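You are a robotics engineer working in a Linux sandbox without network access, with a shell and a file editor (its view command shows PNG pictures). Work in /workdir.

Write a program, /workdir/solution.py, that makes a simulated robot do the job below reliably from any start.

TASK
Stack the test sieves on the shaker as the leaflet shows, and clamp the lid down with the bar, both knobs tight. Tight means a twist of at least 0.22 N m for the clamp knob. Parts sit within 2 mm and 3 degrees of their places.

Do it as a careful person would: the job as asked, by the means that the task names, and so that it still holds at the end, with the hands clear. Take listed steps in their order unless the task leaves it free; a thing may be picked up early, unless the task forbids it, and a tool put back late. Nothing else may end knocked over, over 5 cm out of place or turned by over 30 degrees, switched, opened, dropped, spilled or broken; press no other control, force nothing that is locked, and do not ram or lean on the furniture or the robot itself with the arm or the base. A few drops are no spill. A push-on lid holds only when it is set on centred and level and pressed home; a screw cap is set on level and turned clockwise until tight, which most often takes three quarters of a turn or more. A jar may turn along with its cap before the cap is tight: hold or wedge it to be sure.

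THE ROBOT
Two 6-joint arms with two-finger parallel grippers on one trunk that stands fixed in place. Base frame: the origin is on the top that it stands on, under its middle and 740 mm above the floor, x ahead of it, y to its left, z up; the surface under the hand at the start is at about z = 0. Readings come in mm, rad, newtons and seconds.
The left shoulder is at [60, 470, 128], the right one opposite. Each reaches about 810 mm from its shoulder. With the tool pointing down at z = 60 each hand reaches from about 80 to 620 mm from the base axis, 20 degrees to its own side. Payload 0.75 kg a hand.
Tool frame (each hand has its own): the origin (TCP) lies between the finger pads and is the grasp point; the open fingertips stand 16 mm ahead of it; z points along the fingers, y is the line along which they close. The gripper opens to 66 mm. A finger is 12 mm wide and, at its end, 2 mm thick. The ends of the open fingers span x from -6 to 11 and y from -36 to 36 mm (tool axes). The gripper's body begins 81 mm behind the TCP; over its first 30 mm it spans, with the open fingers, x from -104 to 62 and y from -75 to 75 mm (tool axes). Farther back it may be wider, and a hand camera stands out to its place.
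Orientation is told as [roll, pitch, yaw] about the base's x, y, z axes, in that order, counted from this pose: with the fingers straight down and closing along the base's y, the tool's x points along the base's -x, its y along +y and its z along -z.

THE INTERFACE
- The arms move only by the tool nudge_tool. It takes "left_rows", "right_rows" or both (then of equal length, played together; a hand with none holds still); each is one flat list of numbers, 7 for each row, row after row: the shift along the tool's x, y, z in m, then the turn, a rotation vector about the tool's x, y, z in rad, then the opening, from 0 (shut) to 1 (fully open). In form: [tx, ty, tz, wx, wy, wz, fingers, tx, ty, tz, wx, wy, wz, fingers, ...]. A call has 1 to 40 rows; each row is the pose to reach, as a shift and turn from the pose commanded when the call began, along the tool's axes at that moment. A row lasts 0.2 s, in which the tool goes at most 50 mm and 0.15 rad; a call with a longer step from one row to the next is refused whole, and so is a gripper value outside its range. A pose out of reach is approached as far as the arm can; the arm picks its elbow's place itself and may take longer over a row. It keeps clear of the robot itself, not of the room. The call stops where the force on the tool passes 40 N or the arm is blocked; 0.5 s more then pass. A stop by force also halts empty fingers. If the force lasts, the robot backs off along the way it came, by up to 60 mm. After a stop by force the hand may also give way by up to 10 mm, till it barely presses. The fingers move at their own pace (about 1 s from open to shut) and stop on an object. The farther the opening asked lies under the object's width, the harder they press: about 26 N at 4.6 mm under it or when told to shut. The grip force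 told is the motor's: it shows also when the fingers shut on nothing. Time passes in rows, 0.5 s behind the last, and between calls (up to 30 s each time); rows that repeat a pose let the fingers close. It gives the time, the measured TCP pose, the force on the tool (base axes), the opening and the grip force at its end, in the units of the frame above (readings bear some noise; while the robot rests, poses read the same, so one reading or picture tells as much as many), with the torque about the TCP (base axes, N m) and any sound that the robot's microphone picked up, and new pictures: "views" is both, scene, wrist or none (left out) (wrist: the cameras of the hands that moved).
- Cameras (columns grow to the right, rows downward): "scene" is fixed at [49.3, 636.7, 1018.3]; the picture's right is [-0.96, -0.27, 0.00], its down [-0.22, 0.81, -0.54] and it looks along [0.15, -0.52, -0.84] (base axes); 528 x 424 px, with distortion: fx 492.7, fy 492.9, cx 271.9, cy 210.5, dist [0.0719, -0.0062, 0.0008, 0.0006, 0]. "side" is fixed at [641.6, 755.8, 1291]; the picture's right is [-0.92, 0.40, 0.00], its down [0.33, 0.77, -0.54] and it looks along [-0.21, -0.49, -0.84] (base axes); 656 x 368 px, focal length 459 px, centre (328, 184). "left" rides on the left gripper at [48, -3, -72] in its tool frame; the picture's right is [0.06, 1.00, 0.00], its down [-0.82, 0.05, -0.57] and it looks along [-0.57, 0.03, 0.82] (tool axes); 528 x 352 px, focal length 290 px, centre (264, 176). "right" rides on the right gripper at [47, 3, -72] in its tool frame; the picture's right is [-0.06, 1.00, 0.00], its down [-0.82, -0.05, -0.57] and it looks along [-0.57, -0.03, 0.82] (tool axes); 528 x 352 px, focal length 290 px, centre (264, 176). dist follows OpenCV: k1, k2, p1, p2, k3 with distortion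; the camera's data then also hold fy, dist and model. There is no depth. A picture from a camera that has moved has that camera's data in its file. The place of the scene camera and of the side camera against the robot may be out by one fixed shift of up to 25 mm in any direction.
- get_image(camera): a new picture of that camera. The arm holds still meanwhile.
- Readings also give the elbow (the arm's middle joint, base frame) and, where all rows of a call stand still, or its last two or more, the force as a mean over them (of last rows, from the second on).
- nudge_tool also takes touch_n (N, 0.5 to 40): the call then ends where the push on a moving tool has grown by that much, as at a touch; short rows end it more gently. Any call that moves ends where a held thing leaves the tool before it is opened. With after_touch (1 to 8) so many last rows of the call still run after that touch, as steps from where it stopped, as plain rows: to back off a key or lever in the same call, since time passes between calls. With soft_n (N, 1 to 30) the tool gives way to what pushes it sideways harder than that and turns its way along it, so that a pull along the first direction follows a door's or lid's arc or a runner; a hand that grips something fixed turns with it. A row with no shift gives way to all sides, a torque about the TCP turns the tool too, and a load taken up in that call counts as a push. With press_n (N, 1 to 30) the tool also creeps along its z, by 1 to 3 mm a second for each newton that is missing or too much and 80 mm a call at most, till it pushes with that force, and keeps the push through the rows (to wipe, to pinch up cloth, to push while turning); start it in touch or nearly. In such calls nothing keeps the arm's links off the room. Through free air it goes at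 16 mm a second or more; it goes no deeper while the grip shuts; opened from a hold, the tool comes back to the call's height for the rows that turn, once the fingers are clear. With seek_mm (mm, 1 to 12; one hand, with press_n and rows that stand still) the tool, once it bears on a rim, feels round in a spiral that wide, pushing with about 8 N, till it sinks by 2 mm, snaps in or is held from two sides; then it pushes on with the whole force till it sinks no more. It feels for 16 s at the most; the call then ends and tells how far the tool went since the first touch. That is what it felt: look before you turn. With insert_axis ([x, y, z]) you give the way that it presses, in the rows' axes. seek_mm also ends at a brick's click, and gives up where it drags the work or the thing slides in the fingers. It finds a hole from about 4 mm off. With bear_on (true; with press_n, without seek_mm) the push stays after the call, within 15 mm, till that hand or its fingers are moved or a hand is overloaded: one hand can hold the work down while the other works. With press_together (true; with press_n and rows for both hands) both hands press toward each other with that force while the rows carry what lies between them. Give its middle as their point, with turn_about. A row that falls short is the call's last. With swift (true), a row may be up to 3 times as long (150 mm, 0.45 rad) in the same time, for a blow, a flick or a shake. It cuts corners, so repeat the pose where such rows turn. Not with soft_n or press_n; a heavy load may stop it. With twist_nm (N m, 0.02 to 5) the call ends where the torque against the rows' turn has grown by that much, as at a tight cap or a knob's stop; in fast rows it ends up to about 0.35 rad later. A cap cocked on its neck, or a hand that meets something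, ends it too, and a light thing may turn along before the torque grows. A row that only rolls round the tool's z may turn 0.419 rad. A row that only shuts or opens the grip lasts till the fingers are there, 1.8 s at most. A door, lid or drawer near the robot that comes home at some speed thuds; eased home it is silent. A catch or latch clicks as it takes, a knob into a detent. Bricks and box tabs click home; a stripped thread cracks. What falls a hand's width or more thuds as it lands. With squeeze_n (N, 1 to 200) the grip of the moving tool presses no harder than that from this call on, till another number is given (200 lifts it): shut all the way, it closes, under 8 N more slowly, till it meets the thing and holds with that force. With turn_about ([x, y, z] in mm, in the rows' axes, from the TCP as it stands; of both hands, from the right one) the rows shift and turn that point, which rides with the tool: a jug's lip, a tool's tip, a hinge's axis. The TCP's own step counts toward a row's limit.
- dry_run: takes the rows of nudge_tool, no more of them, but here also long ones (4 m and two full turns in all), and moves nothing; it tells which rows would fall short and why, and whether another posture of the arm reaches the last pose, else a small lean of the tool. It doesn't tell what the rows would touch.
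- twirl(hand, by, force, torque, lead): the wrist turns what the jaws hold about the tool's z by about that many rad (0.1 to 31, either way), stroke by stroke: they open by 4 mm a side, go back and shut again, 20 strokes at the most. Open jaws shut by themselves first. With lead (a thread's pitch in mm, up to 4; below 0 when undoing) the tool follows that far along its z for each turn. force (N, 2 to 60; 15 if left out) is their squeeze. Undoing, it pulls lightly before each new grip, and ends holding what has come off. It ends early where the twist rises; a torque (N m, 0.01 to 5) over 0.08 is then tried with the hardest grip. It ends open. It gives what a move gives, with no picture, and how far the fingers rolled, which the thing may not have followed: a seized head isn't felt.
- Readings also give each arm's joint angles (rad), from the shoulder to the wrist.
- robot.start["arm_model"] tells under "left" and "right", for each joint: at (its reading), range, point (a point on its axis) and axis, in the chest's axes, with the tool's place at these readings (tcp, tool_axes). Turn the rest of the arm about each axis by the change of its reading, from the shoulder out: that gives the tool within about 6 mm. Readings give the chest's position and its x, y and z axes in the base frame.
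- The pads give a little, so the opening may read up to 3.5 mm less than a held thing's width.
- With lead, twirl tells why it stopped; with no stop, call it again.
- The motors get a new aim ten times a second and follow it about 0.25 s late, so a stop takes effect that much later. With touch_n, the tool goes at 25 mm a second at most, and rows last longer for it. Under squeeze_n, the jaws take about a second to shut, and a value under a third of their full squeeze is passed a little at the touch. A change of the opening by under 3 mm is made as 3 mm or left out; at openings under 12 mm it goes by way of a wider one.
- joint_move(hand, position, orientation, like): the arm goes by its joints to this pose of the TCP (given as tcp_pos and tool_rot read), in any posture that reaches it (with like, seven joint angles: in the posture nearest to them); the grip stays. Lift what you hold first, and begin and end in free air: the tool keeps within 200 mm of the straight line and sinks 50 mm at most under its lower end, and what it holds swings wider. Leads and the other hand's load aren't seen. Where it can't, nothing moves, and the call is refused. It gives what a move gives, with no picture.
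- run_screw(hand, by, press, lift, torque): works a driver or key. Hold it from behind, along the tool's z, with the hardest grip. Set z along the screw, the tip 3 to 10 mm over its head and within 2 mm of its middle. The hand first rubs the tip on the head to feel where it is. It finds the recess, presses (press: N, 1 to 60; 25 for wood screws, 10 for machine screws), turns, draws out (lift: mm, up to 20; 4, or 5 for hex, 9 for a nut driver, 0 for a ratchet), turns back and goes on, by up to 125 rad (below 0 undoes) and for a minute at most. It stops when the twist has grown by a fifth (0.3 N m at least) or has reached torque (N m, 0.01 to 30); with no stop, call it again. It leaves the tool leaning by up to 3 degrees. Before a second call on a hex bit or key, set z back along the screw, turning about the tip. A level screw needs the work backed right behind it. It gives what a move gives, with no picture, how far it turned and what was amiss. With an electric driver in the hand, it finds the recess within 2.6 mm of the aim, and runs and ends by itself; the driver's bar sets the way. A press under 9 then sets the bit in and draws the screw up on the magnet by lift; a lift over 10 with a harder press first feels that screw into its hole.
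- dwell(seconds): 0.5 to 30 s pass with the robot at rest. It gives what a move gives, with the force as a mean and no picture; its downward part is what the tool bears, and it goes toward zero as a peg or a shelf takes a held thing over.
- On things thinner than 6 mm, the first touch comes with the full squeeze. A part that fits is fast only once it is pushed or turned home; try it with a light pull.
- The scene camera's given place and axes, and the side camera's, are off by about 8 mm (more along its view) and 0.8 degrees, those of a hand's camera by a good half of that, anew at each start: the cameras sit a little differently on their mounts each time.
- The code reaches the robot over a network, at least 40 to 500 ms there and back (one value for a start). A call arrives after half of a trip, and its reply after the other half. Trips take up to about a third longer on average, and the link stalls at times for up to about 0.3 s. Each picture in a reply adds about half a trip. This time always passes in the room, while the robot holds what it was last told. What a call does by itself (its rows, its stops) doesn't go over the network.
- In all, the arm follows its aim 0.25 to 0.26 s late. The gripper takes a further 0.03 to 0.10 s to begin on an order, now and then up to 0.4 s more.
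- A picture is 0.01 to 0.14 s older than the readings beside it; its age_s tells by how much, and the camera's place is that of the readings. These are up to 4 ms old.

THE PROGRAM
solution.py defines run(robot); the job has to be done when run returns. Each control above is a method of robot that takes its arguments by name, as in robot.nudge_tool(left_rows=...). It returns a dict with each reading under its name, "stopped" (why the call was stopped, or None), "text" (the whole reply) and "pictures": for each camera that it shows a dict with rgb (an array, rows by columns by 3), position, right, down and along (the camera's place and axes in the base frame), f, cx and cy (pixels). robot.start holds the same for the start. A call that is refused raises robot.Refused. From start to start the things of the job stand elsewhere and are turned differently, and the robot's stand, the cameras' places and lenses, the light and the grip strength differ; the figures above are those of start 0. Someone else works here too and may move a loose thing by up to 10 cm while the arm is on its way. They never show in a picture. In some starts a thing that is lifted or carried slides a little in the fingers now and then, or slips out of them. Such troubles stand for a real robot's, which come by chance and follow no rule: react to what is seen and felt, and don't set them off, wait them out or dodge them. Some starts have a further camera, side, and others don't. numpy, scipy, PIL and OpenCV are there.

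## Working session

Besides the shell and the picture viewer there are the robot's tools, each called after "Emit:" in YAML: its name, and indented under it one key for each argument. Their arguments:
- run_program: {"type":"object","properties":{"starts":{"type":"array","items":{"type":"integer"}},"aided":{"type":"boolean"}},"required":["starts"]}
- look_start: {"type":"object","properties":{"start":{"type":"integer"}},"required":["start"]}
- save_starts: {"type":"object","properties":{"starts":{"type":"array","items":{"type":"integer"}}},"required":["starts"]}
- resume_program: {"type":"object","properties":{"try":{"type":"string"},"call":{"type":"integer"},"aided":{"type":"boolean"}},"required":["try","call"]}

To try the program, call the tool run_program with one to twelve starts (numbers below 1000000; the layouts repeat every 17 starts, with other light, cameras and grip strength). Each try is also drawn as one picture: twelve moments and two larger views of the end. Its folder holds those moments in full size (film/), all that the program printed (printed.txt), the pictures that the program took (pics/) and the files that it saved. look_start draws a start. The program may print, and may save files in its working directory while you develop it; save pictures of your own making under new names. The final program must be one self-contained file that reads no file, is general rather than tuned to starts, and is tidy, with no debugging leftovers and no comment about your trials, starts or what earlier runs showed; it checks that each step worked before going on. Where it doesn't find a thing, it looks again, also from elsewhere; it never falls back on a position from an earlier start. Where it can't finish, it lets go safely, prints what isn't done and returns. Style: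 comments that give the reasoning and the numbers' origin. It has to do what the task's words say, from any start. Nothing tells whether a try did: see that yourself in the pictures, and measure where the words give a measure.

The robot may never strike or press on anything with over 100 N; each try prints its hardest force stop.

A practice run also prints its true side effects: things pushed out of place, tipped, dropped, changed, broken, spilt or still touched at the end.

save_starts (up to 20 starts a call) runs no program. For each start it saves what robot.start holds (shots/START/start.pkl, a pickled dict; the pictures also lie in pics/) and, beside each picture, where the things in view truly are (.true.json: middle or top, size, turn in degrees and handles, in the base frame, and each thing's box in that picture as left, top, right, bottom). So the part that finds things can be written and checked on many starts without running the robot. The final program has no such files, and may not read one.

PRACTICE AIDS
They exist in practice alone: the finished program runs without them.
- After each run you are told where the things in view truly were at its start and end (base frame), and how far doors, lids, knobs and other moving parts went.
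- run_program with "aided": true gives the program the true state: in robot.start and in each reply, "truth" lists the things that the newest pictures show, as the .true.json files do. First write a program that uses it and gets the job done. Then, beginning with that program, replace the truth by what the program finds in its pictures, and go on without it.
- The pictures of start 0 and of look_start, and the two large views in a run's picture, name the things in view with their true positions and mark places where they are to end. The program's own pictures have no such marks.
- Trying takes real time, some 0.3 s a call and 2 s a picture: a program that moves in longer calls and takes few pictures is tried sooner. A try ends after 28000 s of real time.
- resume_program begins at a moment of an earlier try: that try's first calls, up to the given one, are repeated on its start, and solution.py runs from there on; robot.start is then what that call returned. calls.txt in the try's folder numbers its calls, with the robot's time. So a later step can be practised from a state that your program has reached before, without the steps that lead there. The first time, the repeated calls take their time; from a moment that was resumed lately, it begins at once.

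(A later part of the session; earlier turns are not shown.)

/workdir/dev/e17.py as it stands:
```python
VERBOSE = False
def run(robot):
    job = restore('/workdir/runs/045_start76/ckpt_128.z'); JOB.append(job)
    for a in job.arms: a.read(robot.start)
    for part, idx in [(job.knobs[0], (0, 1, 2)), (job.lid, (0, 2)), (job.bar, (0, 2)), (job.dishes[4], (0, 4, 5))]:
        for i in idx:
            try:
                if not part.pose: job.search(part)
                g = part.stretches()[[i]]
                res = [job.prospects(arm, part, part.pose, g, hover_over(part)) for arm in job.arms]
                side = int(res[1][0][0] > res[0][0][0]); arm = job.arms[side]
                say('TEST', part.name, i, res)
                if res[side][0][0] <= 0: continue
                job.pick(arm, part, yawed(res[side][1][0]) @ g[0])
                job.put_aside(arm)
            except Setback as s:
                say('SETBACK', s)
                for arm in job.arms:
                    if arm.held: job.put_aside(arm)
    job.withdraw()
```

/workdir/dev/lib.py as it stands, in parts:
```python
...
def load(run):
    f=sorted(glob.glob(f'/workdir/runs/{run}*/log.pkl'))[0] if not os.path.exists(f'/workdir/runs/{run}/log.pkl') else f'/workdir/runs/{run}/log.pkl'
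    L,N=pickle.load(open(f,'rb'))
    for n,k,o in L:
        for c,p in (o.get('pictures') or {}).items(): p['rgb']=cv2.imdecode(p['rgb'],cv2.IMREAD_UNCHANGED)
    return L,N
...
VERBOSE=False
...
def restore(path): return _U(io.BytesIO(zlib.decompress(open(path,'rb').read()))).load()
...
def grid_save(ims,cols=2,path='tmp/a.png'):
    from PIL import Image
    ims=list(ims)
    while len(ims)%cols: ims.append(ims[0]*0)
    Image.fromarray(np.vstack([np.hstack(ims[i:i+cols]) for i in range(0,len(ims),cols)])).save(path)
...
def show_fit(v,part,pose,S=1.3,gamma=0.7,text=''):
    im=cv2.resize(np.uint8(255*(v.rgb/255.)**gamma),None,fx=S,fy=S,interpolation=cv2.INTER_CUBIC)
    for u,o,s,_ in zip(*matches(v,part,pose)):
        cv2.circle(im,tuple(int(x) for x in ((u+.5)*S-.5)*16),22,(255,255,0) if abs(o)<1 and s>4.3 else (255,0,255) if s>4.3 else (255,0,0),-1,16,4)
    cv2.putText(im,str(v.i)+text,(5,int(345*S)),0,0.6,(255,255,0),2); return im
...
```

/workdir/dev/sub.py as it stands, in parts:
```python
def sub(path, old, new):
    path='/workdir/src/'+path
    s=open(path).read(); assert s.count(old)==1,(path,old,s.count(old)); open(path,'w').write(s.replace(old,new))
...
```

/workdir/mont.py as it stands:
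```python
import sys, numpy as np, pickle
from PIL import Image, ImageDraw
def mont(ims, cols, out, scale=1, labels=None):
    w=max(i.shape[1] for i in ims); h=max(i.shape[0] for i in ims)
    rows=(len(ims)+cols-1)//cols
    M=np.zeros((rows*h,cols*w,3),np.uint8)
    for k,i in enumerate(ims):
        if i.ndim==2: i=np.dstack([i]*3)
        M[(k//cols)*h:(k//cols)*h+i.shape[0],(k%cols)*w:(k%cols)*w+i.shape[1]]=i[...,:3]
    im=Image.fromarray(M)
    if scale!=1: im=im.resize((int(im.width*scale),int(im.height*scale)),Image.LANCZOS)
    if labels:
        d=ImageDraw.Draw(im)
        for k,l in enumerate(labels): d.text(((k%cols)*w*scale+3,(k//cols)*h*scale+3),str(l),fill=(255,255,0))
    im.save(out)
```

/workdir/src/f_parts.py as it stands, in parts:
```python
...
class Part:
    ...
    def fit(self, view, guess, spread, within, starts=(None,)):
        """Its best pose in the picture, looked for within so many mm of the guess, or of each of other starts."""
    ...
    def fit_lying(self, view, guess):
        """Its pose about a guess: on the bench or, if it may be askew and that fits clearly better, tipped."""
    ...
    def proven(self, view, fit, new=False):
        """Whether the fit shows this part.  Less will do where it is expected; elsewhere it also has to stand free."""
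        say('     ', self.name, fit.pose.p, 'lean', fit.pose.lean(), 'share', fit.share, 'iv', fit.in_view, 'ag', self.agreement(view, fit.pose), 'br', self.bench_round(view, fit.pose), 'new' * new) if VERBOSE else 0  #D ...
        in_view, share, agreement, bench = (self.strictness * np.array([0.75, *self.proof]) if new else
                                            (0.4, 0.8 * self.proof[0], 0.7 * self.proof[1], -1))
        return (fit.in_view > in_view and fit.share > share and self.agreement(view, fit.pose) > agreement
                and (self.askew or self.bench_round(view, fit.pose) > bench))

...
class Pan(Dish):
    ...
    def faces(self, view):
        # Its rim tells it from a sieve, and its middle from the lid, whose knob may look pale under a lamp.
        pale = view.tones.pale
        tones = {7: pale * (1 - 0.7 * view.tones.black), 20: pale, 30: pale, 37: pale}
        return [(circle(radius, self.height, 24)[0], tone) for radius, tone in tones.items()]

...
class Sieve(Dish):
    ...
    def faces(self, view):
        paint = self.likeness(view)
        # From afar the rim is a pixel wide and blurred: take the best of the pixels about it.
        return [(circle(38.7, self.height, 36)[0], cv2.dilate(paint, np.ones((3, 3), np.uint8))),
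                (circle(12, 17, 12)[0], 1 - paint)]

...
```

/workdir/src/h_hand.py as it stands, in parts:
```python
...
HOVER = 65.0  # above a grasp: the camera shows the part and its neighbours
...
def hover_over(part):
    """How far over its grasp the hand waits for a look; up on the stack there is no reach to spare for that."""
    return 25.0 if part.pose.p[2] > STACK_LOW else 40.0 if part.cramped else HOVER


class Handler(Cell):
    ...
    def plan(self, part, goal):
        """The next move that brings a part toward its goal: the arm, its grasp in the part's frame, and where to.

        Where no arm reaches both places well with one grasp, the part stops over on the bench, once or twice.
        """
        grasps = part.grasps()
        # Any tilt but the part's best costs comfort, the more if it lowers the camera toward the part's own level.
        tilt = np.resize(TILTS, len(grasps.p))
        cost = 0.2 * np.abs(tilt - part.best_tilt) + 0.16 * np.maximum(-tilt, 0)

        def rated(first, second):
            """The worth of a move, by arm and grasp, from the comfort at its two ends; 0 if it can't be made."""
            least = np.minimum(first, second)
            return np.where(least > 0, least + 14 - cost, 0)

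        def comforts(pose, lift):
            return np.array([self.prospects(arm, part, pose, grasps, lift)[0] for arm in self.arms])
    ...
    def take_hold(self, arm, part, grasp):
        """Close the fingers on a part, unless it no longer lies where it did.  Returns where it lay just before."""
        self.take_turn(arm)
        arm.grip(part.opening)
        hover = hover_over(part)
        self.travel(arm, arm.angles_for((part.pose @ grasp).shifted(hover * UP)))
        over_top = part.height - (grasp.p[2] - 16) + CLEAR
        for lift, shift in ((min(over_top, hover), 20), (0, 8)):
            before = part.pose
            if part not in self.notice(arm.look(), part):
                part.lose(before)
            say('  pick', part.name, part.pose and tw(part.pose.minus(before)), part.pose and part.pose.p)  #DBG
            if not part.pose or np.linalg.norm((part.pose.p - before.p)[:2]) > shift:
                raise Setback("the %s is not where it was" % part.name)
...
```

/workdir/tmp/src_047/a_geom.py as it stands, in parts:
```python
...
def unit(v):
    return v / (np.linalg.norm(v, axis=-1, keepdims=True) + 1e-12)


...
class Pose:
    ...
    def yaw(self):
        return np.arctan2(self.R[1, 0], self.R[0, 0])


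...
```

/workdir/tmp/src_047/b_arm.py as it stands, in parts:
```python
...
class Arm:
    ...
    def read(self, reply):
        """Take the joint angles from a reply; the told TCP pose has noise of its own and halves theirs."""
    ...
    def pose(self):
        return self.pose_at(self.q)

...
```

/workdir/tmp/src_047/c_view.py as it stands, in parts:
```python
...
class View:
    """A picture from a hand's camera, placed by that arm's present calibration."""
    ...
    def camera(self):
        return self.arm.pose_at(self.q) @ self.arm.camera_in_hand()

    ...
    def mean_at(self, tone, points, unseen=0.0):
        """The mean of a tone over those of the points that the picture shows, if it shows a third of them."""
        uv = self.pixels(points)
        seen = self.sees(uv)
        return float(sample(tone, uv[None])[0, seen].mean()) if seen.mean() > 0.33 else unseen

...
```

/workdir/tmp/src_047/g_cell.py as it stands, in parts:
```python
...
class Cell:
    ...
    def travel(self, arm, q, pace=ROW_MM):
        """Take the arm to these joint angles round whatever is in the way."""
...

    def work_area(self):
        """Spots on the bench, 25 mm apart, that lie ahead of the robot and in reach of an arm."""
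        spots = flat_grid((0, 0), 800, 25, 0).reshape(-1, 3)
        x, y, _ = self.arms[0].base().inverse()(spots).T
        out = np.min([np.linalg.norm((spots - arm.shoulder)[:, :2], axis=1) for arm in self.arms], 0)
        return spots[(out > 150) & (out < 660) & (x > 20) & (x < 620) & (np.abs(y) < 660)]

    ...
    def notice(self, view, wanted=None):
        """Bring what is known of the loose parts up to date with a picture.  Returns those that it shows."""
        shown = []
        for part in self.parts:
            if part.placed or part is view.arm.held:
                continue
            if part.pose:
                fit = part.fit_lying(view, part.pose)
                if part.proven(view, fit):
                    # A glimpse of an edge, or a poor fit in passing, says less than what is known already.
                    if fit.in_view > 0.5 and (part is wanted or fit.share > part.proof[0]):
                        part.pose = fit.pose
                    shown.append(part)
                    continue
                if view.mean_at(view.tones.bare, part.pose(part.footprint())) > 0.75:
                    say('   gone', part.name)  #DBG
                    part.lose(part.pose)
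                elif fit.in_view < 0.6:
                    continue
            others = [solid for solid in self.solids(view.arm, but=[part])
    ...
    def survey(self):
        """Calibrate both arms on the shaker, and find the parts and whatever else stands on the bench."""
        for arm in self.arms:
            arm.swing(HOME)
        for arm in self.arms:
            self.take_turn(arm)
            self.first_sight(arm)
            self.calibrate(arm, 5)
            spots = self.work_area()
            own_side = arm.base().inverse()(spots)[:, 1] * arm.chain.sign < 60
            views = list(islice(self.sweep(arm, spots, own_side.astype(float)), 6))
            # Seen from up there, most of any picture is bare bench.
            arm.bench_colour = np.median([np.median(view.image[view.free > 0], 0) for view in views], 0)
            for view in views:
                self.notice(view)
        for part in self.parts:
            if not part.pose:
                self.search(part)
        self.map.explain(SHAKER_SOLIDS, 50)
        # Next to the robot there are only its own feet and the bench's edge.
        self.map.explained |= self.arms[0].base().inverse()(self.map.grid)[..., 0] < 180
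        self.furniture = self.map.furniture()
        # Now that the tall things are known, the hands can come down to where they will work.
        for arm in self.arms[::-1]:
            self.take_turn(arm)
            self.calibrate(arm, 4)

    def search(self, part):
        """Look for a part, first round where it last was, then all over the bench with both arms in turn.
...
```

View /workdir/tmp/a.png

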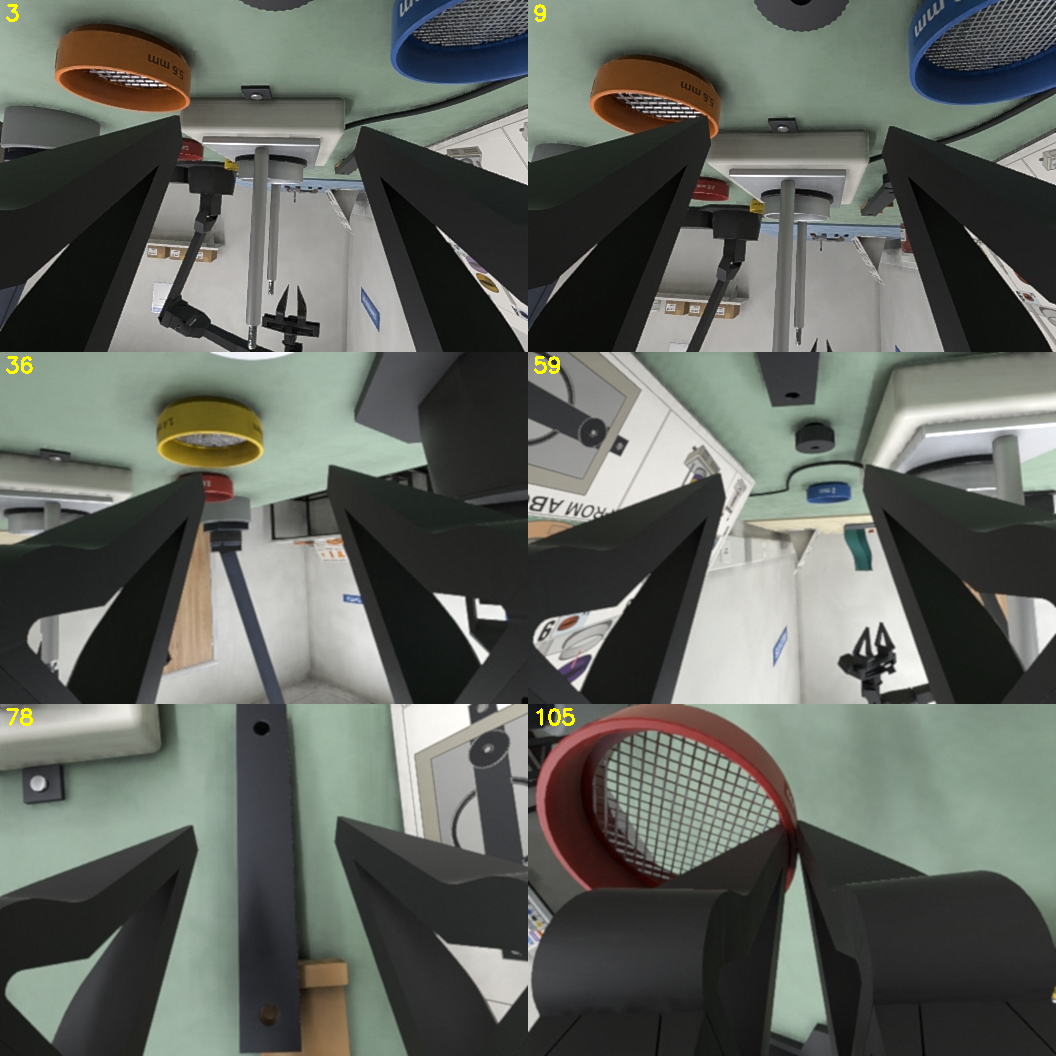

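```bash
cd /workdir; cat > tmp/r4.py <<'E'
exec(open('/workdir/dev/lib.py').read())
L,N=load('049_start76'); c=restore('runs/045_start76/ckpt_128.z')
def view(i):
    name=list(L[i][2]['pictures'])[0]; a=c.arms[name=='right']; j=i
    while 'left_tcp_pos' not in L[j][2]: j-=1
    a.read(L[j][2]); v=View(a,L[i][2]['pictures'][name]); v.rgb=L[i][2]['pictures'][name]['rgb']; v.i=i; return v
say=print; VERBOSE=True
b=c.bar; print(b.pose.p,np.degrees(b.pose.yaw()))
ims=[]
for i in list(range(60,79)):
    if not L[i][2].get('pictures'): continue
    v=view(i); f=b.fit_lying(v,b.pose); print(i,np.degrees(f.pose.yaw())); b.proven(v,f)
    if f.in_view>0.5: print([v.mean_at(t,f.pose(p),None) for p,t in b.faces(v)]); ims.append(show_fit(v,b,f.pose,1.0))
grid_save(ims[-4:])
E
python tmp/r4.py
```

```text
[ 129.94 -187.3    16.35] 174.5889144370765
62 175.39533049743986
      bar [ 132.44 -187.72   13.27] lean 8.238796316017757 share 0.7903225806451613 iv 1.0 ag 0.6000000238418579 br 0.7916666666666666 
[0.6318388858423244, 0.6000176818813565, 0.7028697515874922, 1.0, 0.6000000238418579, 1.0]
64 175.9258093313824
      bar [ 133.5  -184.16    0.15] lean 2.6462624470273575 share 0.984375 iv 0.5161290322580645 ag 1.0 br 0.5879505535784305 
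[1.0, 1.0, None, None, 1.0, 1.0]
66 174.66759773202483
      bar [ 130.65 -187.15   16.34] lean 0.5292921404369847 share 0.776595744680851 iv 0.7580645161290323 ag 0.6073348735575629 br 0.9473684210526315 
[0.7199119829797124, 0.6073348735575629, 0.6513928796259834, 1.0, None, None]
68 175.53351264982788
      bar [ 134.38 -183.58   -2.9 ] lean 3.0502034514763663 share 0.9772727272727273 iv 0.7096774193548387 ag 1.0 br 0.4941304969677729 
[1.0, 1.0, None, None, 1.0, 1.0]
73 175.93877330896018
      bar [ 131.51 -188.34    3.28] lean 1.7700782897951053 share 0.9680851063829787 iv 0.7580645161290323 ag 1.0 br 0.9368218187306394 
[1.0, 1.0, 1.0, 1.0, None, None]
78 174.86134552371877
      bar [ 130.79 -184.83    7.31] lean 4.3936402634286065 share 0.6312056737588653 iv 0.9038461538461539 ag 0.7742830861988756 br 0.787079712925982 
[0.8985503302584235, 0.7742830861988756, 0.9048832278813032, None, 0.9983242734489467, None]
```

View /workdir/tmp/a.png

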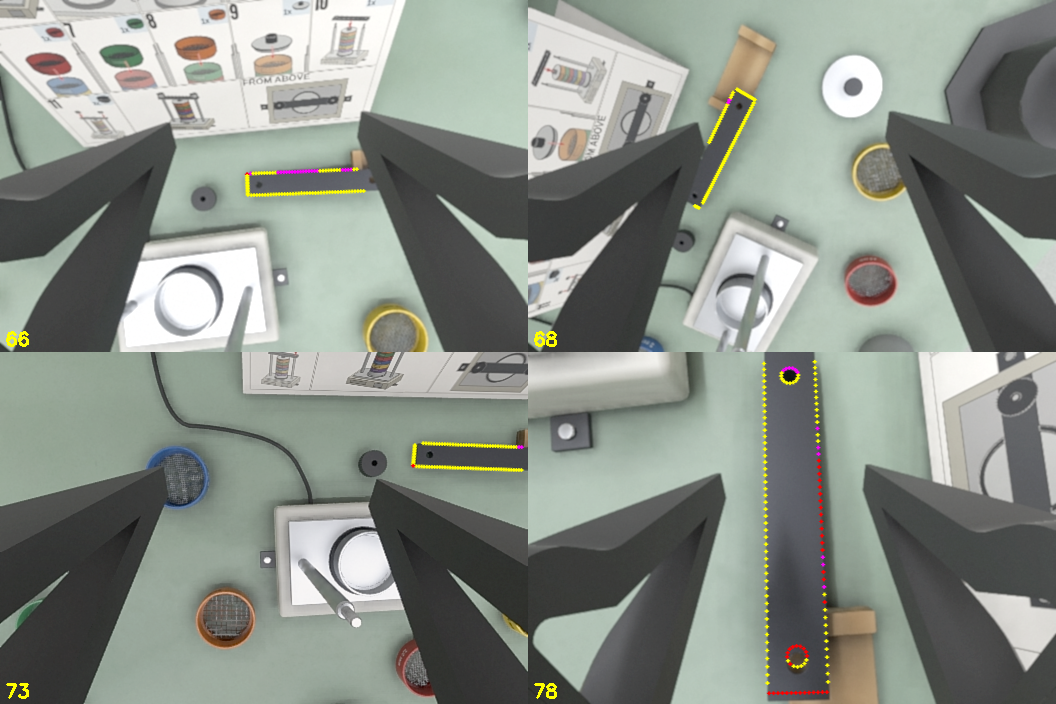

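```bash
cd /workdir; cat > tmp/ed.py <<'E'
exec(open('/workdir/dev/sub.py').read())
sub('h_hand.py','''        hover = hover_over(part)
        self.travel(''','''        # A camera that is tilted down toward the part's level would look over it from the full height.
        hover = min(hover_over(part), HOVER * (1 + 0.65 * grasp.R[2, 0]))
        self.travel(''')
sub('g_cell.py','''    def work_area(self):
        """Spots on the bench, 25 mm apart, that lie ahead of the robot and in reach of an arm."""''','''    def work_area(self, rear):
        """Spots on the bench, 25 mm apart, that lie ahead of the base's x = rear and in reach of an arm."""''')
sub('g_cell.py','(x > 20) & (x < 620)','(x > rear) & (x < 620)')
sub('g_cell.py','''            spots = self.work_area()
            own_side''','''            spots = self.work_area(20)
            own_side''')
sub('g_cell.py','''        spots = self.work_area()
        for strictness''','''        spots = self.work_area(-60)  # it may have been pushed as far as the bench's edge
        for strictness''')
E
python tmp/ed.py; sed -i 's/^    for part, idx in .*/    for part, idx in [(job.knobs[0], (0, 1)), (job.lid, (0, 1)), (job.bar, (0, 1))]:/; s/^VERBOSE = False/VERBOSE = True/' dev/e17.py; ./build.py dev/e17.py
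```

```text
dev/e17.py 2275 lines
```

Emit:
resume_program:
  try: "045_start76"
  call: 128

```text
start 76: the program ran to its end; ended at 610 s after 109 calls; force stops 0; side effects: none; picture: runs/050_start76/film.png
truly, at the start (base frame, mm): sieve pan middle [234.0, -182.0, 14.0], turned -1.0 degrees; test sieve middle [68.0, 146.0, 14.0], turned -173.0 degrees; test sieve middle [185.0, -295.0, 14.0], turned -156.0 degrees; test sieve middle [395.0, 206.0, 14.0], turned 3.0 degrees; test sieve middle [110.0, -132.0, 14.0], turned -85.0 degrees; test sieve middle [205.0, 387.0, 14.0], turned -62.0 degrees; test sieve middle [202.0, 153.0, 14.0], turned -4.0 degrees; sieve lid middle [230.0, -415.0, 13.0], turned -10.0 degrees; clamp bar middle [408.0, -216.0, 15.0], turned -95.0 degrees; clamp knob middle [405.0, -57.0, 10.0], turned 40.0 degrees; clamp knob middle [309.0, 239.0, 10.0], turned 85.0 degrees; bar rest middle [417.0, -330.0, 7.0], turned -93.0 degrees; leaflet middle [592.0, -99.0, 133.0], turned -93.0 degrees
truly, at the end (base frame, mm): sieve pan middle [278.0, -30.0, 56.0], turned 141.0 degrees; test sieve middle [-28.0, 137.0, 14.0], turned -170.0 degrees; test sieve middle [185.0, -295.0, 14.0], turned -156.0 degrees; test sieve middle [395.0, 206.0, 14.0], turned 3.0 degrees; test sieve middle [110.0, -132.0, 14.0], turned -85.0 degrees; test sieve middle [205.0, 387.0, 14.0], turned -62.0 degrees; test sieve middle [202.0, 153.0, 14.0], turned -4.0 degrees; sieve lid middle [302.0, -380.0, 13.0], turned 129.0 degrees; clamp bar middle [376.0, -260.0, 8.0], turned 90.0 degrees; clamp knob middle [405.0, -57.0, 10.0], turned 40.0 degrees; clamp knob middle [302.0, 296.0, 10.0], turned 26.0 degrees; bar rest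 middle [417.0, -330.0, 7.0], turned -93.0 degrees; sealed pellet jar middle [608.0, -590.0, 63.0], turned -85.0 degrees; sealed pellet jar middle [588.0, -690.0, 63.0], turned -84.0 degrees
```

```bash
cd /workdir; grep -v "route\|iv 0.0 \|sieve" runs/050_start76/say.txt | cut -c1-150 | head -90
```

```text
[0] TEST knob 0 [(array([10.15]), array([4.54])), (array([1.52]), array([1.05]))]
[3]       lid [ -47.47 -368.72   -0.7 ] lean 0.11 share 0.82 iv 1.0 ag 0.79 br 0.0 
[3]       bar [ 129.81 -189.12   10.88] lean 3.59 share 0.38 iv 0.57 ag 0.45 br 0.0 
[3]       knob [ 31.21 268.1   -0.35] lean 0.02 share 0.94 iv 0.86 ag 0.94 br 1.0 
[3]   pick knob [-1.95 -1.02  0.67  0.    0.02  0.  ] [ 31.21 268.1   -0.35]
[5]    at [ 0.42 -0.21  0.16 -0.02 -0.04  0.1 ]
[6]       lid [ -46.95 -400.71    3.54] lean 0.36 share 0.56 iv 1.0 ag 0.9 br 0.0 
[6]       bar [ 124.96 -185.55   16.18] lean 3.4 share 0.75 iv 0.6 ag 0.48 br 0.0 
[6]       knob [ 31.12 267.83  -0.12] lean 0.03 share 0.86 iv 0.99 ag 0.93 br 1.0 
[6]   pick knob [-0.09 -0.28  0.23 -0.03  0.01  0.  ] [ 31.12 267.83  -0.12]
[7]    at [-0.46  0.    0.14 -0.11 -0.07 -0.24]
[8]    width 34.6 32.5
[10]   hold  [57. 63.] w 34.6 [-1.51 -0.27  0.57 -0.    0.33  0.07] share 0.86
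[10]   bring 10.24 [ 0.26  0.46  1.94  0.52  1.45 -2.65]
[12]     over [ 0.38 -0.13  9.23  0.09 -0.12  0.15]
[13]     down [-0.86  0.28 -2.03  0.04  0.13  0.02]
[16]   inspect knob [ 1.18  1.78  0.3   0.34 -0.33  0.  ] share 1.0 scores 66.64 64.62
[16] TEST knob 1 [(array([10.24]), array([5.06])), (array([-104.53]), array([0.]))]
[19]       lid [ -56.74 -348.9    -1.69] lean 0.04 share 0.45 iv 0.53 ag 0.57 br 0.0 
[19]       knob [ 25.54 326.36   0.08] lean 0.08 share 0.99 iv 0.76 ag 0.98 br 1.0 
[19]   pick knob [ 0.54  1.36  0.08  0.06 -0.05  0.  ] [ 25.54 326.36   0.08]
[20]    at [ 0.44 -0.1   0.75 -0.07 -0.11 -0.08]
[21]       lid [ -51.   -342.8    -2.62] lean 0.1 share 0.67 iv 0.54 ag 0.75 br 0.0 
[21]       knob [ 25.25 325.24  -0.37] lean 0.01 share 0.85 iv 1.0 ag 0.97 br 1.0 
[21]   pick knob [-0.29 -1.13 -0.45 -0.05  0.06  0.  ] [ 25.25 325.24  -0.37]
[22]    at [-0.25 -0.36  1.22  0.07 -0.08  0.05]
[23]    width 34.6 32.9
[25]   hold  [50. 52.] w 34.6 [-0.78 -0.31  0.51 -0.    0.32  0.07] share 0.67
[25]   bring 10.26 [ 0.24  0.26  2.16  0.62  1.16 -2.45]
[29]     over [-0.31  0.38  8.64  0.12  0.11 -0.08]
[30]     down [-0.69 -0.16 -1.12 -0.06  0.16 -0.02]
[33]   inspect knob [ 0.52  1.74  0.27  0.41 -0.31  0.  ] share 1.0 scores 66.13 64.96
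[33] TEST lid 0 [(array([-104.53]), array([0.])), (array([10.18]), array([2.27]))]
[38]       lid [ -45.81 -386.15    0.02] lean 0.46 share 0.69 iv 0.4 ag 0.9 br 1.0 
[38]   pick lid [0. 0. 0. 0. 0. 0.] [ -47.47 -368.72   -0.7 ]
[39]    at [-0.52  0.27  0.86  0.08 -0.09  0.14]
[40]       lid [ -45.97 -386.83    0.5 ] lean 0.32 share 0.65 iv 0.46 ag 0.77 br 1.0 
[40]   pick lid [0. 0. 0. 0. 0. 0.] [ -47.47 -368.72   -0.7 ]
[41]    at [-0.34  0.48  0.14  0.11 -0.06  0.1 ]
[42]    width 19.4 33.4
[44]   hold SLID [21. 66.] w 19.4 [  7.35   0.26 -11.29   0.01   1.03  -0.06] share 0.87
[44]   bring 10.29 [-0.09  0.3   2.23  0.65  1.4  -2.73]
[46]     over [-0.17 -0.05 12.51 -0.02  0.1   0.08]
[47]     down [-0.89  0.08 -1.52 -0.11  0.12 -0.16]
[50]   inspect lid [-0.46 -0.32 -0.9   1.54  1.11 -0.  ] share 1.0 scores 34.97 28.96
[50] TEST lid 1 [(array([-104.53]), array([0.])), (array([10.3]), array([2.44]))]
[53]       lid [  -0.52 -350.09    0.16] lean 0.1 share 0.75 iv 0.58 ag 0.95 br 1.0 
[53]   pick lid [-0.52 -0.09  0.16  0.06  0.08 -0.  ] [  -0.52 -350.09    0.16]
[54]    at [ 0.    0.07  2.11 -0.08 -0.3   0.15]
[55]       lid [  -0.88 -349.85    0.46] lean 0.46 share 0.78 iv 0.72 ag 0.92 br 1.0 
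[55]   pick lid [-0.37  0.24  0.3  -0.4  -0.4   0.  ] [  -0.88 -349.85    0.46]
[56]    at [-0.06  0.5   0.52  0.06 -0.1  -0.23]
[57]    width 22.7 33.5
[59]   hold  [71. 71.] w 22.7 [-0.29  0.24 -0.17 -0.    0.49  0.02] share 0.89
[59]   bring 10.31 [ 0.76  0.2   2.23 -0.55  1.26  2.51]
[63]     over [-0.27 -0.13 12.64  0.11  0.08 -0.03]
[64]     down [ 0.01 -0.1  -0.58  0.07  0.01 -0.13]
[67]   inspect lid [-0.23  2.64  0.55 -1.93 -0.28  0.  ] share 0.98 scores 59.31 47.2
[67] TEST bar 0 [(array([-104.53]), array([0.])), (array([10.22]), array([3.14]))]
[71]       bar [ 130.86 -181.9     8.16] lean 5.62 share 0.99 iv 0.58 ag 0.34 br 1.0 
[71]       knob [128.41 -15.54  -1.65] lean 0.13 share 0.7 iv 1.0 ag 0.46 br 0.79 
[71]   pick bar [ 0.92  5.4  -8.2  -6.64  0.46  0.23] [ 130.86 -181.9     8.16]
[73]    at [-0.85 -0.04 -0.56 -0.13  0.09 -0.04]
[74]       bar [ 130.78 -182.53    8.49] lean 5.59 share 0.99 iv 0.63 ag 0.22 br 1.0 
[74]       knob [ 23.93 325.27   0.05] lean 0.0 share 0.53 iv 0.25 ag 0.0 br 0.73 
[74]       knob [128.38 -14.93  -1.42] lean 0.09 share 0.53 iv 1.0 ag 0.52 br 0.66 
[74]   pick bar None None
[74] SETBACK the bar is not where it was
[77]       lid [  23.98 -349.46   -0.23] lean 0.04 share 0.99 iv 0.55 ag 0.99 br 1.0 
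[77]       bar [ 132.57 -187.34   13.3 ] lean 8.3 share 0.74 iv 1.0 ag 0.6 br 0.79 new
[77]       bar [ 455.73 -323.61    6.97] lean 2.24 share 0.51 iv 0.75 ag 0.51 br 0.99 new
[77]       knob [128.43 -24.66  -0.82] lean 0.04 share 1.0 iv 1.0 ag 0.73 br 1.0 
[79]       lid [  24.14 -349.9    -0.78] lean 0.05 share 1.0 iv 1.0 ag 0.94 br 1.0 
[79]       bar [ 130.95 -223.16    0.3 ] lean 2.37 share 0.6 iv 0.68 ag 0.0 br 0.43 new
[81]       bar [ 130.25 -187.3    14.17] lean 1.16 share 0.8 iv 0.76 ag 0.82 br 0.92 new
[81]       knob [127.48 -26.22  -0.59] lean 0.03 share 1.0 iv 1.0 ag 0.78 br 1.0 
[83]       lid [  24.23 -350.62   -0.96] lean 0.06 share 1.0 iv 1.0 ag 0.98 br 1.0 
[83]       bar [ 134.56 -183.8    -3.  ] lean 3.03 share 0.99 iv 0.7 ag 1.0 br 0.52 new
[83]       bar [ 130.52 -232.01   -0.79] lean 3.57 share 0.55 iv 0.83 ag 0.0 br 0.29 new
[83]       knob [129.94 -25.49  -0.09] lean 0.01 share 1.0 iv 0.45 ag 0.98 br 1.0 
[87]       bar [ 131.51 -188.47    3.87] lean 1.84 share 0.96 iv 0.76 ag 1.0 br 0.93 new
[87]       bar [ 132.27 -107.54    6.99] lean 0.17 share 0.23 iv 1.0 ag 0.15 br 1.0 new
[87]    found bar [ 131.51 -188.47    3.87] 1.84
[87]       knob [127.77 -29.3   -0.82] lean 0.01 share 1.0 iv 0.93 ag 1.0 br 1.0 
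[87] TEST bar 1 [(array([-104.53]), array([0.])), (array([10.19]), array([0.]))]
[92]       lid [  22.3  -351.37    0.2 ] lean 0.06 share 1.0 iv 0.2 ag 0.0 br 0.98 
[92]       bar [ 129.44 -189.95    9.47] lean 4.59 share 0.9 iv 0.58 ag 0.6 br 0.35 
[92]   pick bar [-2.06 -1.47  5.6  -3.04  4.59 -1.3 ] [ 129.44 -189.95    9.47]
[93]    at [-0.21  0.01  0.14  0.13  0.01  0.1 ]
[94]       lid [  22.19 -351.43    0.41] lean 0.13 share 1.0 iv 0.24 ag 0.0 br 0.96 
```

```bash
cd /workdir; grep -E "pick .*\[0\. 0\. 0\. 0\. 0\. 0\.\]" runs/03[2-7]*/say.txt runs/04[3-5]*/say.txt | cut -c1-140 | head -20; echo; cat runs/03[5-7]*/say.txt runs/04[3-5]*/say.txt | grep -E "  pick " | grep -v None | python -c "
import sys,re,numpy as np
R=[]
for l in sys.stdin:
    v=[float(x) for x in re.search(r'\] +pick .*?\[(.*?)\]',l).group(1).split()]; R.append((np.hypot(*v[:2]),l.strip()))
print(len(R),np.percentile([r[0] for r in R],[50,90,99]))
for r in sorted(R)[-14:]: print(r[1][:150])
"
```

```text
runs/032_start46/say.txt:[433]   pick knob [0. 0. 0. 0. 0. 0.] [-22.8  164.97  -0.28]
runs/035_start56/say.txt:[298]   pick bar [0. 0. 0. 0. 0. 0.] [154.65 -54.99   0.89]
runs/035_start65/say.txt:[402]   pick knob [0. 0. 0. 0. 0. 0.] [-229.35  166.48    0.13]

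752 [0.62708251 2.85094479 7.93135274]
[324]   pick bar [-6.17 -0.77  3.07 -3.33 -4.09 -0.38] [ 247.75 -343.      0.07]
[143]   pick yellow sieve [-6.21  0.67 -0.18  0.06  0.37 -0.  ] [-147.48 -377.55   -1.11]
[186]   pick red sieve [-6.76  0.42 -1.08 -0.18  0.07 -0.  ] [-176.19 -237.88   -1.33]
[321]   pick bar [-4.69 -5.17 11.81 -0.76  0.2  -0.96] [ 129.36 -186.81   10.23]
[306]   pick bar [-6.89 -1.51  4.08 -3.52  3.58 -0.33] [  16.07 -387.55    1.08]
[137]   pick yellow sieve [-7.38  1.31  0.3   0.01  0.05 -0.  ] [-148.09 -377.87   -0.82]
[338]   pick bar [ 1.93 -8.16 11.58  2.09 -6.47 -1.84] [ 193.17 -342.09    8.58]
[294]   pick bar [-8.46 -0.12  4.06 -0.57 -0.59 -0.1 ] [ 183.14 -331.34    2.25]
[280]   pick bar [-8.72  0.13  2.71  0.01  0.34 -0.  ] [ 183.35 -331.      0.66]
[319]   pick bar [-6.4  -7.88 11.77 -1.58  0.57 -0.62] [ 154.02 -266.44   13.92]
[159]   pick blue sieve [ 6.06  8.49  1.62  0.29 -0.13  0.  ] [180.93 397.16   0.81]
[443]   pick bar [  4.02 -10.48   4.71  -0.39  -6.96  -1.69] [  0.6   41.92 219.99]
[440]   pick bar [ -1.32  20.56  -1.15   0.05 -15.84  -4.25] [ -3.42  52.39 215.28]
[436]   pick bar [-1.76 38.57  8.57  1.06 19.34  4.83] [ -2.1   31.83 216.43]
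```

```bash
cd /workdir; cat > tmp/ed.py <<'E'
exec(open('/workdir/dev/sub.py').read())
sub('g_cell.py','''                    # A glimpse of an edge, or a poor fit in passing, says less than what is known already.
                    if fit.in_view > 0.5 and (part is wanted or fit.share > part.proof[0]):
''','''                    # In passing, a flat view, a glimpse of an edge or a poor fit says less than what is known already.
                    steep = unit(view.camera.p - fit.pose.p)[2] > 0.5
                    if part is wanted or (steep and fit.in_view > 0.5 and fit.share > part.proof[0]):
''')
sub('h_hand.py','0.16 * np.maximum(-tilt, 0)','0.2 * np.maximum(-tilt, 0)')
sub('h_hand.py','return np.where(least > 0, least + 14 - cost, 0)','return np.where(least > 0, np.maximum(least + 14 - cost, least / 10), 0)')
E
python tmp/ed.py; ./build.py dev; cat tmp/sum.py
```

```text
dev 2254 lines
import sys,glob,re,numpy as np
for d in sorted(glob.glob('/workdir/runs/%s_*'%sys.argv[1])):
    t=open(d+'/say.txt').read()
    off=['%.1f'%np.hypot(*map(float,m.split()[:2])) for m in re.findall(r'OFFSET \[(.*?)\]',t)]
    tw=[]
    for m in re.findall(r'twists \[(.*?)\]',t,re.S):
        a=np.array(m.split(),float); tw.append('%.2f'%((a[1:]+a[:-1])/2).max() if len(a)>1 else '-')
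    sk=len(re.findall('skirt',t)); pu=len(re.findall('pulled',t)); en=len(re.findall('ends',t))
    odd=[l[:110] for l in t.splitlines() if ('!!' in l and 'torque grew' not in l and 'left the tool' not in l) or ('SETBACK' in l and 'slipped' not in l)]
    print(d[-11:],'off',*off,'| twist',*tw,'| nests',sk,'pulls',pu,'ends',en,'plans',t.count('PLAN'),*['\n    '+o for o in odd])
```

Emit:
run_program:
  starts: [80,81,83,84,85,86]

```text
start 80: the program ran to its end; ended at 1574 s after 635 calls; force stops 1, the hardest at 41 N; side effects: none; picture: runs/051_start80/film.png
truly, at the start (base frame, mm): sieve pan middle [255.0, -211.0, 14.0], turned 5.0 degrees; test sieve middle [188.0, 159.0, 14.0], turned -146.0 degrees; test sieve middle [190.0, -334.0, 14.0], turned -85.0 degrees; test sieve middle [466.0, 416.0, 14.0], turned 169.0 degrees; test sieve middle [139.0, -14.0, 14.0], turned -27.0 degrees; test sieve middle [263.0, 473.0, 14.0], turned 63.0 degrees; test sieve middle [293.0, 328.0, 14.0], turned 174.0 degrees; sieve lid middle [298.0, -401.0, 13.0], turned -171.0 degrees; clamp bar middle [483.0, -245.0, 20.0], turned -98.0 degrees; clamp knob middle [402.0, 295.0, 10.0], turned -135.0 degrees; clamp knob middle [303.0, 186.0, 10.0], turned -19.0 degrees; bar rest middle [483.0, -245.0, 7.0], turned -98.0 degrees
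truly, at the end (base frame, mm): sieve pan middle [328.0, 19.0, 56.0], turned 145.0 degrees; test sieve middle [328.0, 18.0, 76.0], turned 9.0 degrees; test sieve middle [328.0, 19.0, 96.0], turned 54.0 degrees; test sieve middle [328.0, 19.0, 116.0], turned -98.0 degrees; test sieve middle [329.0, 18.0, 136.0], turned -177.0 degrees; test sieve middle [328.0, 17.0, 156.0], turned 127.0 degrees; test sieve middle [328.0, 18.0, 176.0], turned -13.0 degrees; sieve lid middle [328.0, 17.0, 195.0], turned -2.0 degrees; clamp bar middle [329.0, 21.0, 214.0], turned -90.0 degrees; clamp knob middle [328.0, 98.0, 230.0], turned -65.0 degrees; clamp knob middle [328.0, -58.0, 230.0], turned -130.0 degrees; bar rest middle [483.0, -245.0, 7.0], turned -98.0 degrees; sealed pellet jar middle [658.0, -540.0, 63.0], turned -85.0 degrees
the lid slipped out of the fingers; trying again
the left arm was held up: stopped in row 21 (left hand): the force on the tool passed its limit at 41 N (the readings are from after the stop); the commanded pose is now the measured one; trying again
The sieves are stacked and the lid is clamped.

start 81: the program ran to its end; ended at 1867 s after 785 calls; force stops 0; side effects: none; picture: runs/051_start81/film.png
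truly, at the start (base frame, mm): sieve pan middle [369.0, -99.0, 14.0], turned -85.0 degrees; test sieve middle [185.0, 220.0, 14.0], turned 98.0 degrees; test sieve middle [118.0, -231.0, 14.0], turned -38.0 degrees; test sieve middle [347.0, 420.0, 14.0], turned -78.0 degrees; test sieve middle [259.0, -128.0, 14.0], turned 76.0 degrees; test sieve middle [244.0, 557.0, 14.0], turned -61.0 degrees; test sieve middle [302.0, 288.0, 14.0], turned -96.0 degrees; sieve lid middle [180.0, 21.0, 13.0], turned -107.0 degrees; clamp bar middle [396.0, -304.0, 6.0], turned -133.0 degrees; clamp knob middle [168.0, 131.0, 10.0], turned 25.0 degrees; clamp knob middle [209.0, 372.0, 10.0], turned 81.0 degrees; bar rest middle [463.0, -130.0, 7.0], turned -90.0 degrees; leaflet middle [643.0, 103.0, 133.0], turned -88.0 degrees
truly, at the end (base frame, mm): sieve pan middle [327.0, 120.0, 56.0], turned 137.0 degrees; test sieve middle [328.0, 119.0, 76.0], turned -111.0 degrees; test sieve middle [328.0, 119.0, 96.0], turned 2.0 degrees; test sieve middle [328.0, 120.0, 116.0], turned 48.0 degrees; test sieve middle [327.0, 120.0, 136.0], turned 7.0 degrees; test sieve middle [327.0, 120.0, 156.0], turned -81.0 degrees; test sieve middle [328.0, 120.0, 176.0], turned 13.0 degrees; sieve lid middle [328.0, 120.0, 195.0], turned -8.0 degrees; clamp bar middle [327.0, 120.0, 214.0], turned 90.0 degrees; clamp knob middle [328.0, 42.0, 230.0], turned 70.0 degrees; clamp knob middle [328.0, 198.0, 230.0], turned 173.0 degrees; sealed pellet jar middle [638.0, -540.0, 63.0], turned -84.0 degrees; sealed pellet jar middle [658.0, -440.0, 63.0], turned -85.0 degrees
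the blue sieve slipped out of the fingers; trying again
the lid slipped out of the fingers; trying again
The sieves are stacked and the lid is clamped.

start 83: the program ran to its end; ended at 1751 s after 712 calls; force stops 0; side effects: none; picture: runs/051_start83/film.png
truly, at the start (base frame, mm): sieve pan middle [116.0, -64.0, 14.0], turned 35.0 degrees; test sieve middle [224.0, 177.0, 14.0], turned -44.0 degrees; test sieve middle [113.0, -318.0, 14.0], turned -73.0 degrees; test sieve middle [400.0, 280.0, 14.0], turned -81.0 degrees; test sieve middle [470.0, -67.0, 14.0], turned -92.0 degrees; test sieve middle [178.0, 302.0, 14.0], turned -5.0 degrees; test sieve middle [388.0, 168.0, 14.0], turned -168.0 degrees; sieve lid middle [291.0, -302.0, 13.0], turned -121.0 degrees; clamp bar middle [397.0, -192.0, 6.0], turned 8.0 degrees; clamp knob middle [412.0, 416.0, 10.0], turned 162.0 degrees; clamp knob middle [486.0, 231.0, 10.0], turned -179.0 degrees; bar rest middle [463.0, -280.0, 7.0], turned -90.0 degrees; leaflet middle [652.0, -29.0, 133.0], turned -89.0 degrees
truly, at the end (base frame, mm): sieve pan middle [328.0, -30.0, 56.0], turned 35.0 degrees; test sieve middle [328.0, -30.0, 76.0], turned 137.0 degrees; test sieve middle [328.0, -30.0, 96.0], turned 47.0 degrees; test sieve middle [328.0, -30.0, 116.0], turned -172.0 degrees; test sieve middle [327.0, -30.0, 136.0], turned -173.0 degrees; test sieve middle [327.0, -30.0, 156.0], turned 174.0 degrees; test sieve middle [327.0, -31.0, 176.0], turned -78.0 degrees; sieve lid middle [328.0, -30.0, 195.0], turned 89.0 degrees; clamp bar middle [328.0, -29.0, 214.0], turned -90.0 degrees; clamp knob middle [328.0, 48.0, 230.0], turned 13.0 degrees; clamp knob middle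 [328.0, -108.0, 230.0], turned -50.0 degrees; bar rest middle [463.0, -280.0, 7.0], turned -90.0 degrees
there is no room to take the bar that way; trying again
The sieves are stacked and the lid is clamped.

start 84: the program ran to its end; ended at 1716 s after 690 calls; force stops 0; side effects: none; picture: runs/051_start84/film.png
truly, at the start (base frame, mm): sieve pan middle [274.0, -148.0, 14.0], turned 155.0 degrees; test sieve middle [314.0, 337.0, 14.0], turned -115.0 degrees; test sieve middle [131.0, 137.0, 14.0], turned 43.0 degrees; test sieve middle [408.0, 485.0, 14.0], turned 5.0 degrees; test sieve middle [494.0, 117.0, 14.0], turned -95.0 degrees; test sieve middle [232.0, 513.0, 14.0], turned -10.0 degrees; test sieve middle [453.0, 249.0, 14.0], turned -114.0 degrees; sieve lid middle [331.0, -296.0, 13.0], turned -46.0 degrees; clamp bar middle [485.0, -211.0, 16.0], turned -96.0 degrees; clamp knob middle [428.0, 395.0, 10.0], turned 10.0 degrees; clamp knob middle [531.0, 426.0, 10.0], turned -115.0 degrees; bar rest middle [503.0, -121.0, 7.0], turned -99.0 degrees
truly, at the end (base frame, mm): sieve pan middle [328.0, 119.0, 56.0], turned 76.0 degrees; test sieve middle [328.0, 119.0, 76.0], turned 105.0 degrees; test sieve middle [328.0, 118.0, 96.0], turned -168.0 degrees; test sieve middle [328.0, 119.0, 116.0], turned 96.0 degrees; test sieve middle [328.0, 120.0, 136.0], turned 167.0 degrees; test sieve middle [327.0, 120.0, 156.0], turned -18.0 degrees; test sieve middle [327.0, 120.0, 176.0], turned -63.0 degrees; sieve lid middle [327.0, 120.0, 195.0], turned -26.0 degrees; clamp bar middle [329.0, 119.0, 214.0], turned 90.0 degrees; clamp knob middle [328.0, 42.0, 230.0], turned 64.0 degrees; clamp knob middle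 [328.0, 198.0, 230.0], turned -62.0 degrees; sealed pellet jar middle [638.0, -540.0, 63.0], turned -84.0 degrees; sealed pellet jar middle [658.0, -440.0, 63.0], turned -85.0 degrees
the pan is not where it was; trying again
the bar is not where it was; trying again
The sieves are stacked and the lid is clamped.

start 85: the program ran to its end; ended at 1516 s after 608 calls; force stops 0; side effects: none; picture: runs/051_start85/film.png
truly, at the start (base frame, mm): sieve pan middle [235.0, -206.0, 14.0], turned 29.0 degrees; test sieve middle [119.0, 222.0, 14.0], turned -82.0 degrees; test sieve middle [91.0, -292.0, 14.0], turned -44.0 degrees; test sieve middle [502.0, 436.0, 14.0], turned 64.0 degrees; test sieve middle [120.0, -78.0, 14.0], turned 91.0 degrees; test sieve middle [331.0, 388.0, 14.0], turned 166.0 degrees; test sieve middle [486.0, -55.0, 14.0], turned -175.0 degrees; sieve lid middle [444.0, -384.0, 13.0], turned -140.0 degrees; clamp bar middle [428.0, -215.0, 20.0], turned -105.0 degrees; clamp knob middle [460.0, 38.0, 10.0], turned 22.0 degrees; clamp knob middle [288.0, 201.0, 10.0], turned -38.0 degrees; bar rest middle [428.0, -215.0, 7.0], turned -105.0 degrees
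truly, at the end (base frame, mm): sieve pan middle [328.0, 21.0, 56.0], turned -161.0 degrees; test sieve middle [328.0, 21.0, 76.0], turned 106.0 degrees; test sieve middle [328.0, 21.0, 96.0], turned 117.0 degrees; test sieve middle [328.0, 21.0, 116.0], turned -57.0 degrees; test sieve middle [328.0, 21.0, 136.0], turned 61.0 degrees; test sieve middle [327.0, 20.0, 156.0], turned -84.0 degrees; test sieve middle [328.0, 20.0, 176.0], turned 165.0 degrees; sieve lid middle [328.0, 19.0, 195.0], turned 70.0 degrees; clamp bar middle [328.0, 21.0, 214.0], turned 90.0 degrees; clamp knob middle [328.0, -58.0, 230.0], turned 12.0 degrees; clamp knob middle [328.0, 98.0, 230.0], turned 32.0 degrees; bar rest middle [428.0, -215.0, 7.0], turned -105.0 degrees; sealed pellet jar middle [658.0, -540.0, 63.0], turned -85.0 degrees
The sieves are stacked and the lid is clamped.

start 86: the program ran to its end; ended at 1777 s after 668 calls; force stops 0; side effects: none; picture: runs/051_start86/film.png
truly, at the start (base frame, mm): sieve pan middle [364.0, -228.0, 14.0], turned 112.0 degrees; test sieve middle [133.0, 39.0, 14.0], turned -24.0 degrees; test sieve middle [188.0, -386.0, 14.0], turned 77.0 degrees; test sieve middle [336.0, 156.0, 14.0], turned -78.0 degrees; test sieve middle [225.0, -200.0, 14.0], turned 28.0 degrees; test sieve middle [137.0, 248.0, 14.0], turned -87.0 degrees; test sieve middle [497.0, 276.0, 14.0], turned 157.0 degrees; sieve lid middle [349.0, -358.0, 13.0], turned 102.0 degrees; clamp bar middle [511.0, -361.0, 6.0], turned -179.0 degrees; clamp knob middle [346.0, 322.0, 10.0], turned -22.0 degrees; clamp knob middle [266.0, 324.0, 10.0], turned 86.0 degrees; bar rest middle [463.0, -280.0, 7.0], turned -90.0 degrees
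truly, at the end (base frame, mm): sieve pan middle [328.0, -29.0, 56.0], turned -128.0 degrees; test sieve middle [328.0, -29.0, 76.0], turned -6.0 degrees; test sieve middle [328.0, -30.0, 96.0], turned 28.0 degrees; test sieve middle [328.0, -30.0, 116.0], turned 52.0 degrees; test sieve middle [327.0, -30.0, 136.0], turned -113.0 degrees; test sieve middle [327.0, -30.0, 156.0], turned 52.0 degrees; test sieve middle [328.0, -30.0, 176.0], turned -163.0 degrees; sieve lid middle [328.0, -30.0, 195.0], turned -57.0 degrees; clamp bar middle [329.0, -29.0, 214.0], turned -90.0 degrees; clamp knob middle [328.0, -108.0, 230.0], turned -28.0 degrees; clamp knob middle [328.0, 48.0, 230.0], turned -170.0 degrees; bar rest middle [463.0, -280.0, 7.0], turned -90.0 degrees
The sieves are stacked and the lid is clamped.
```

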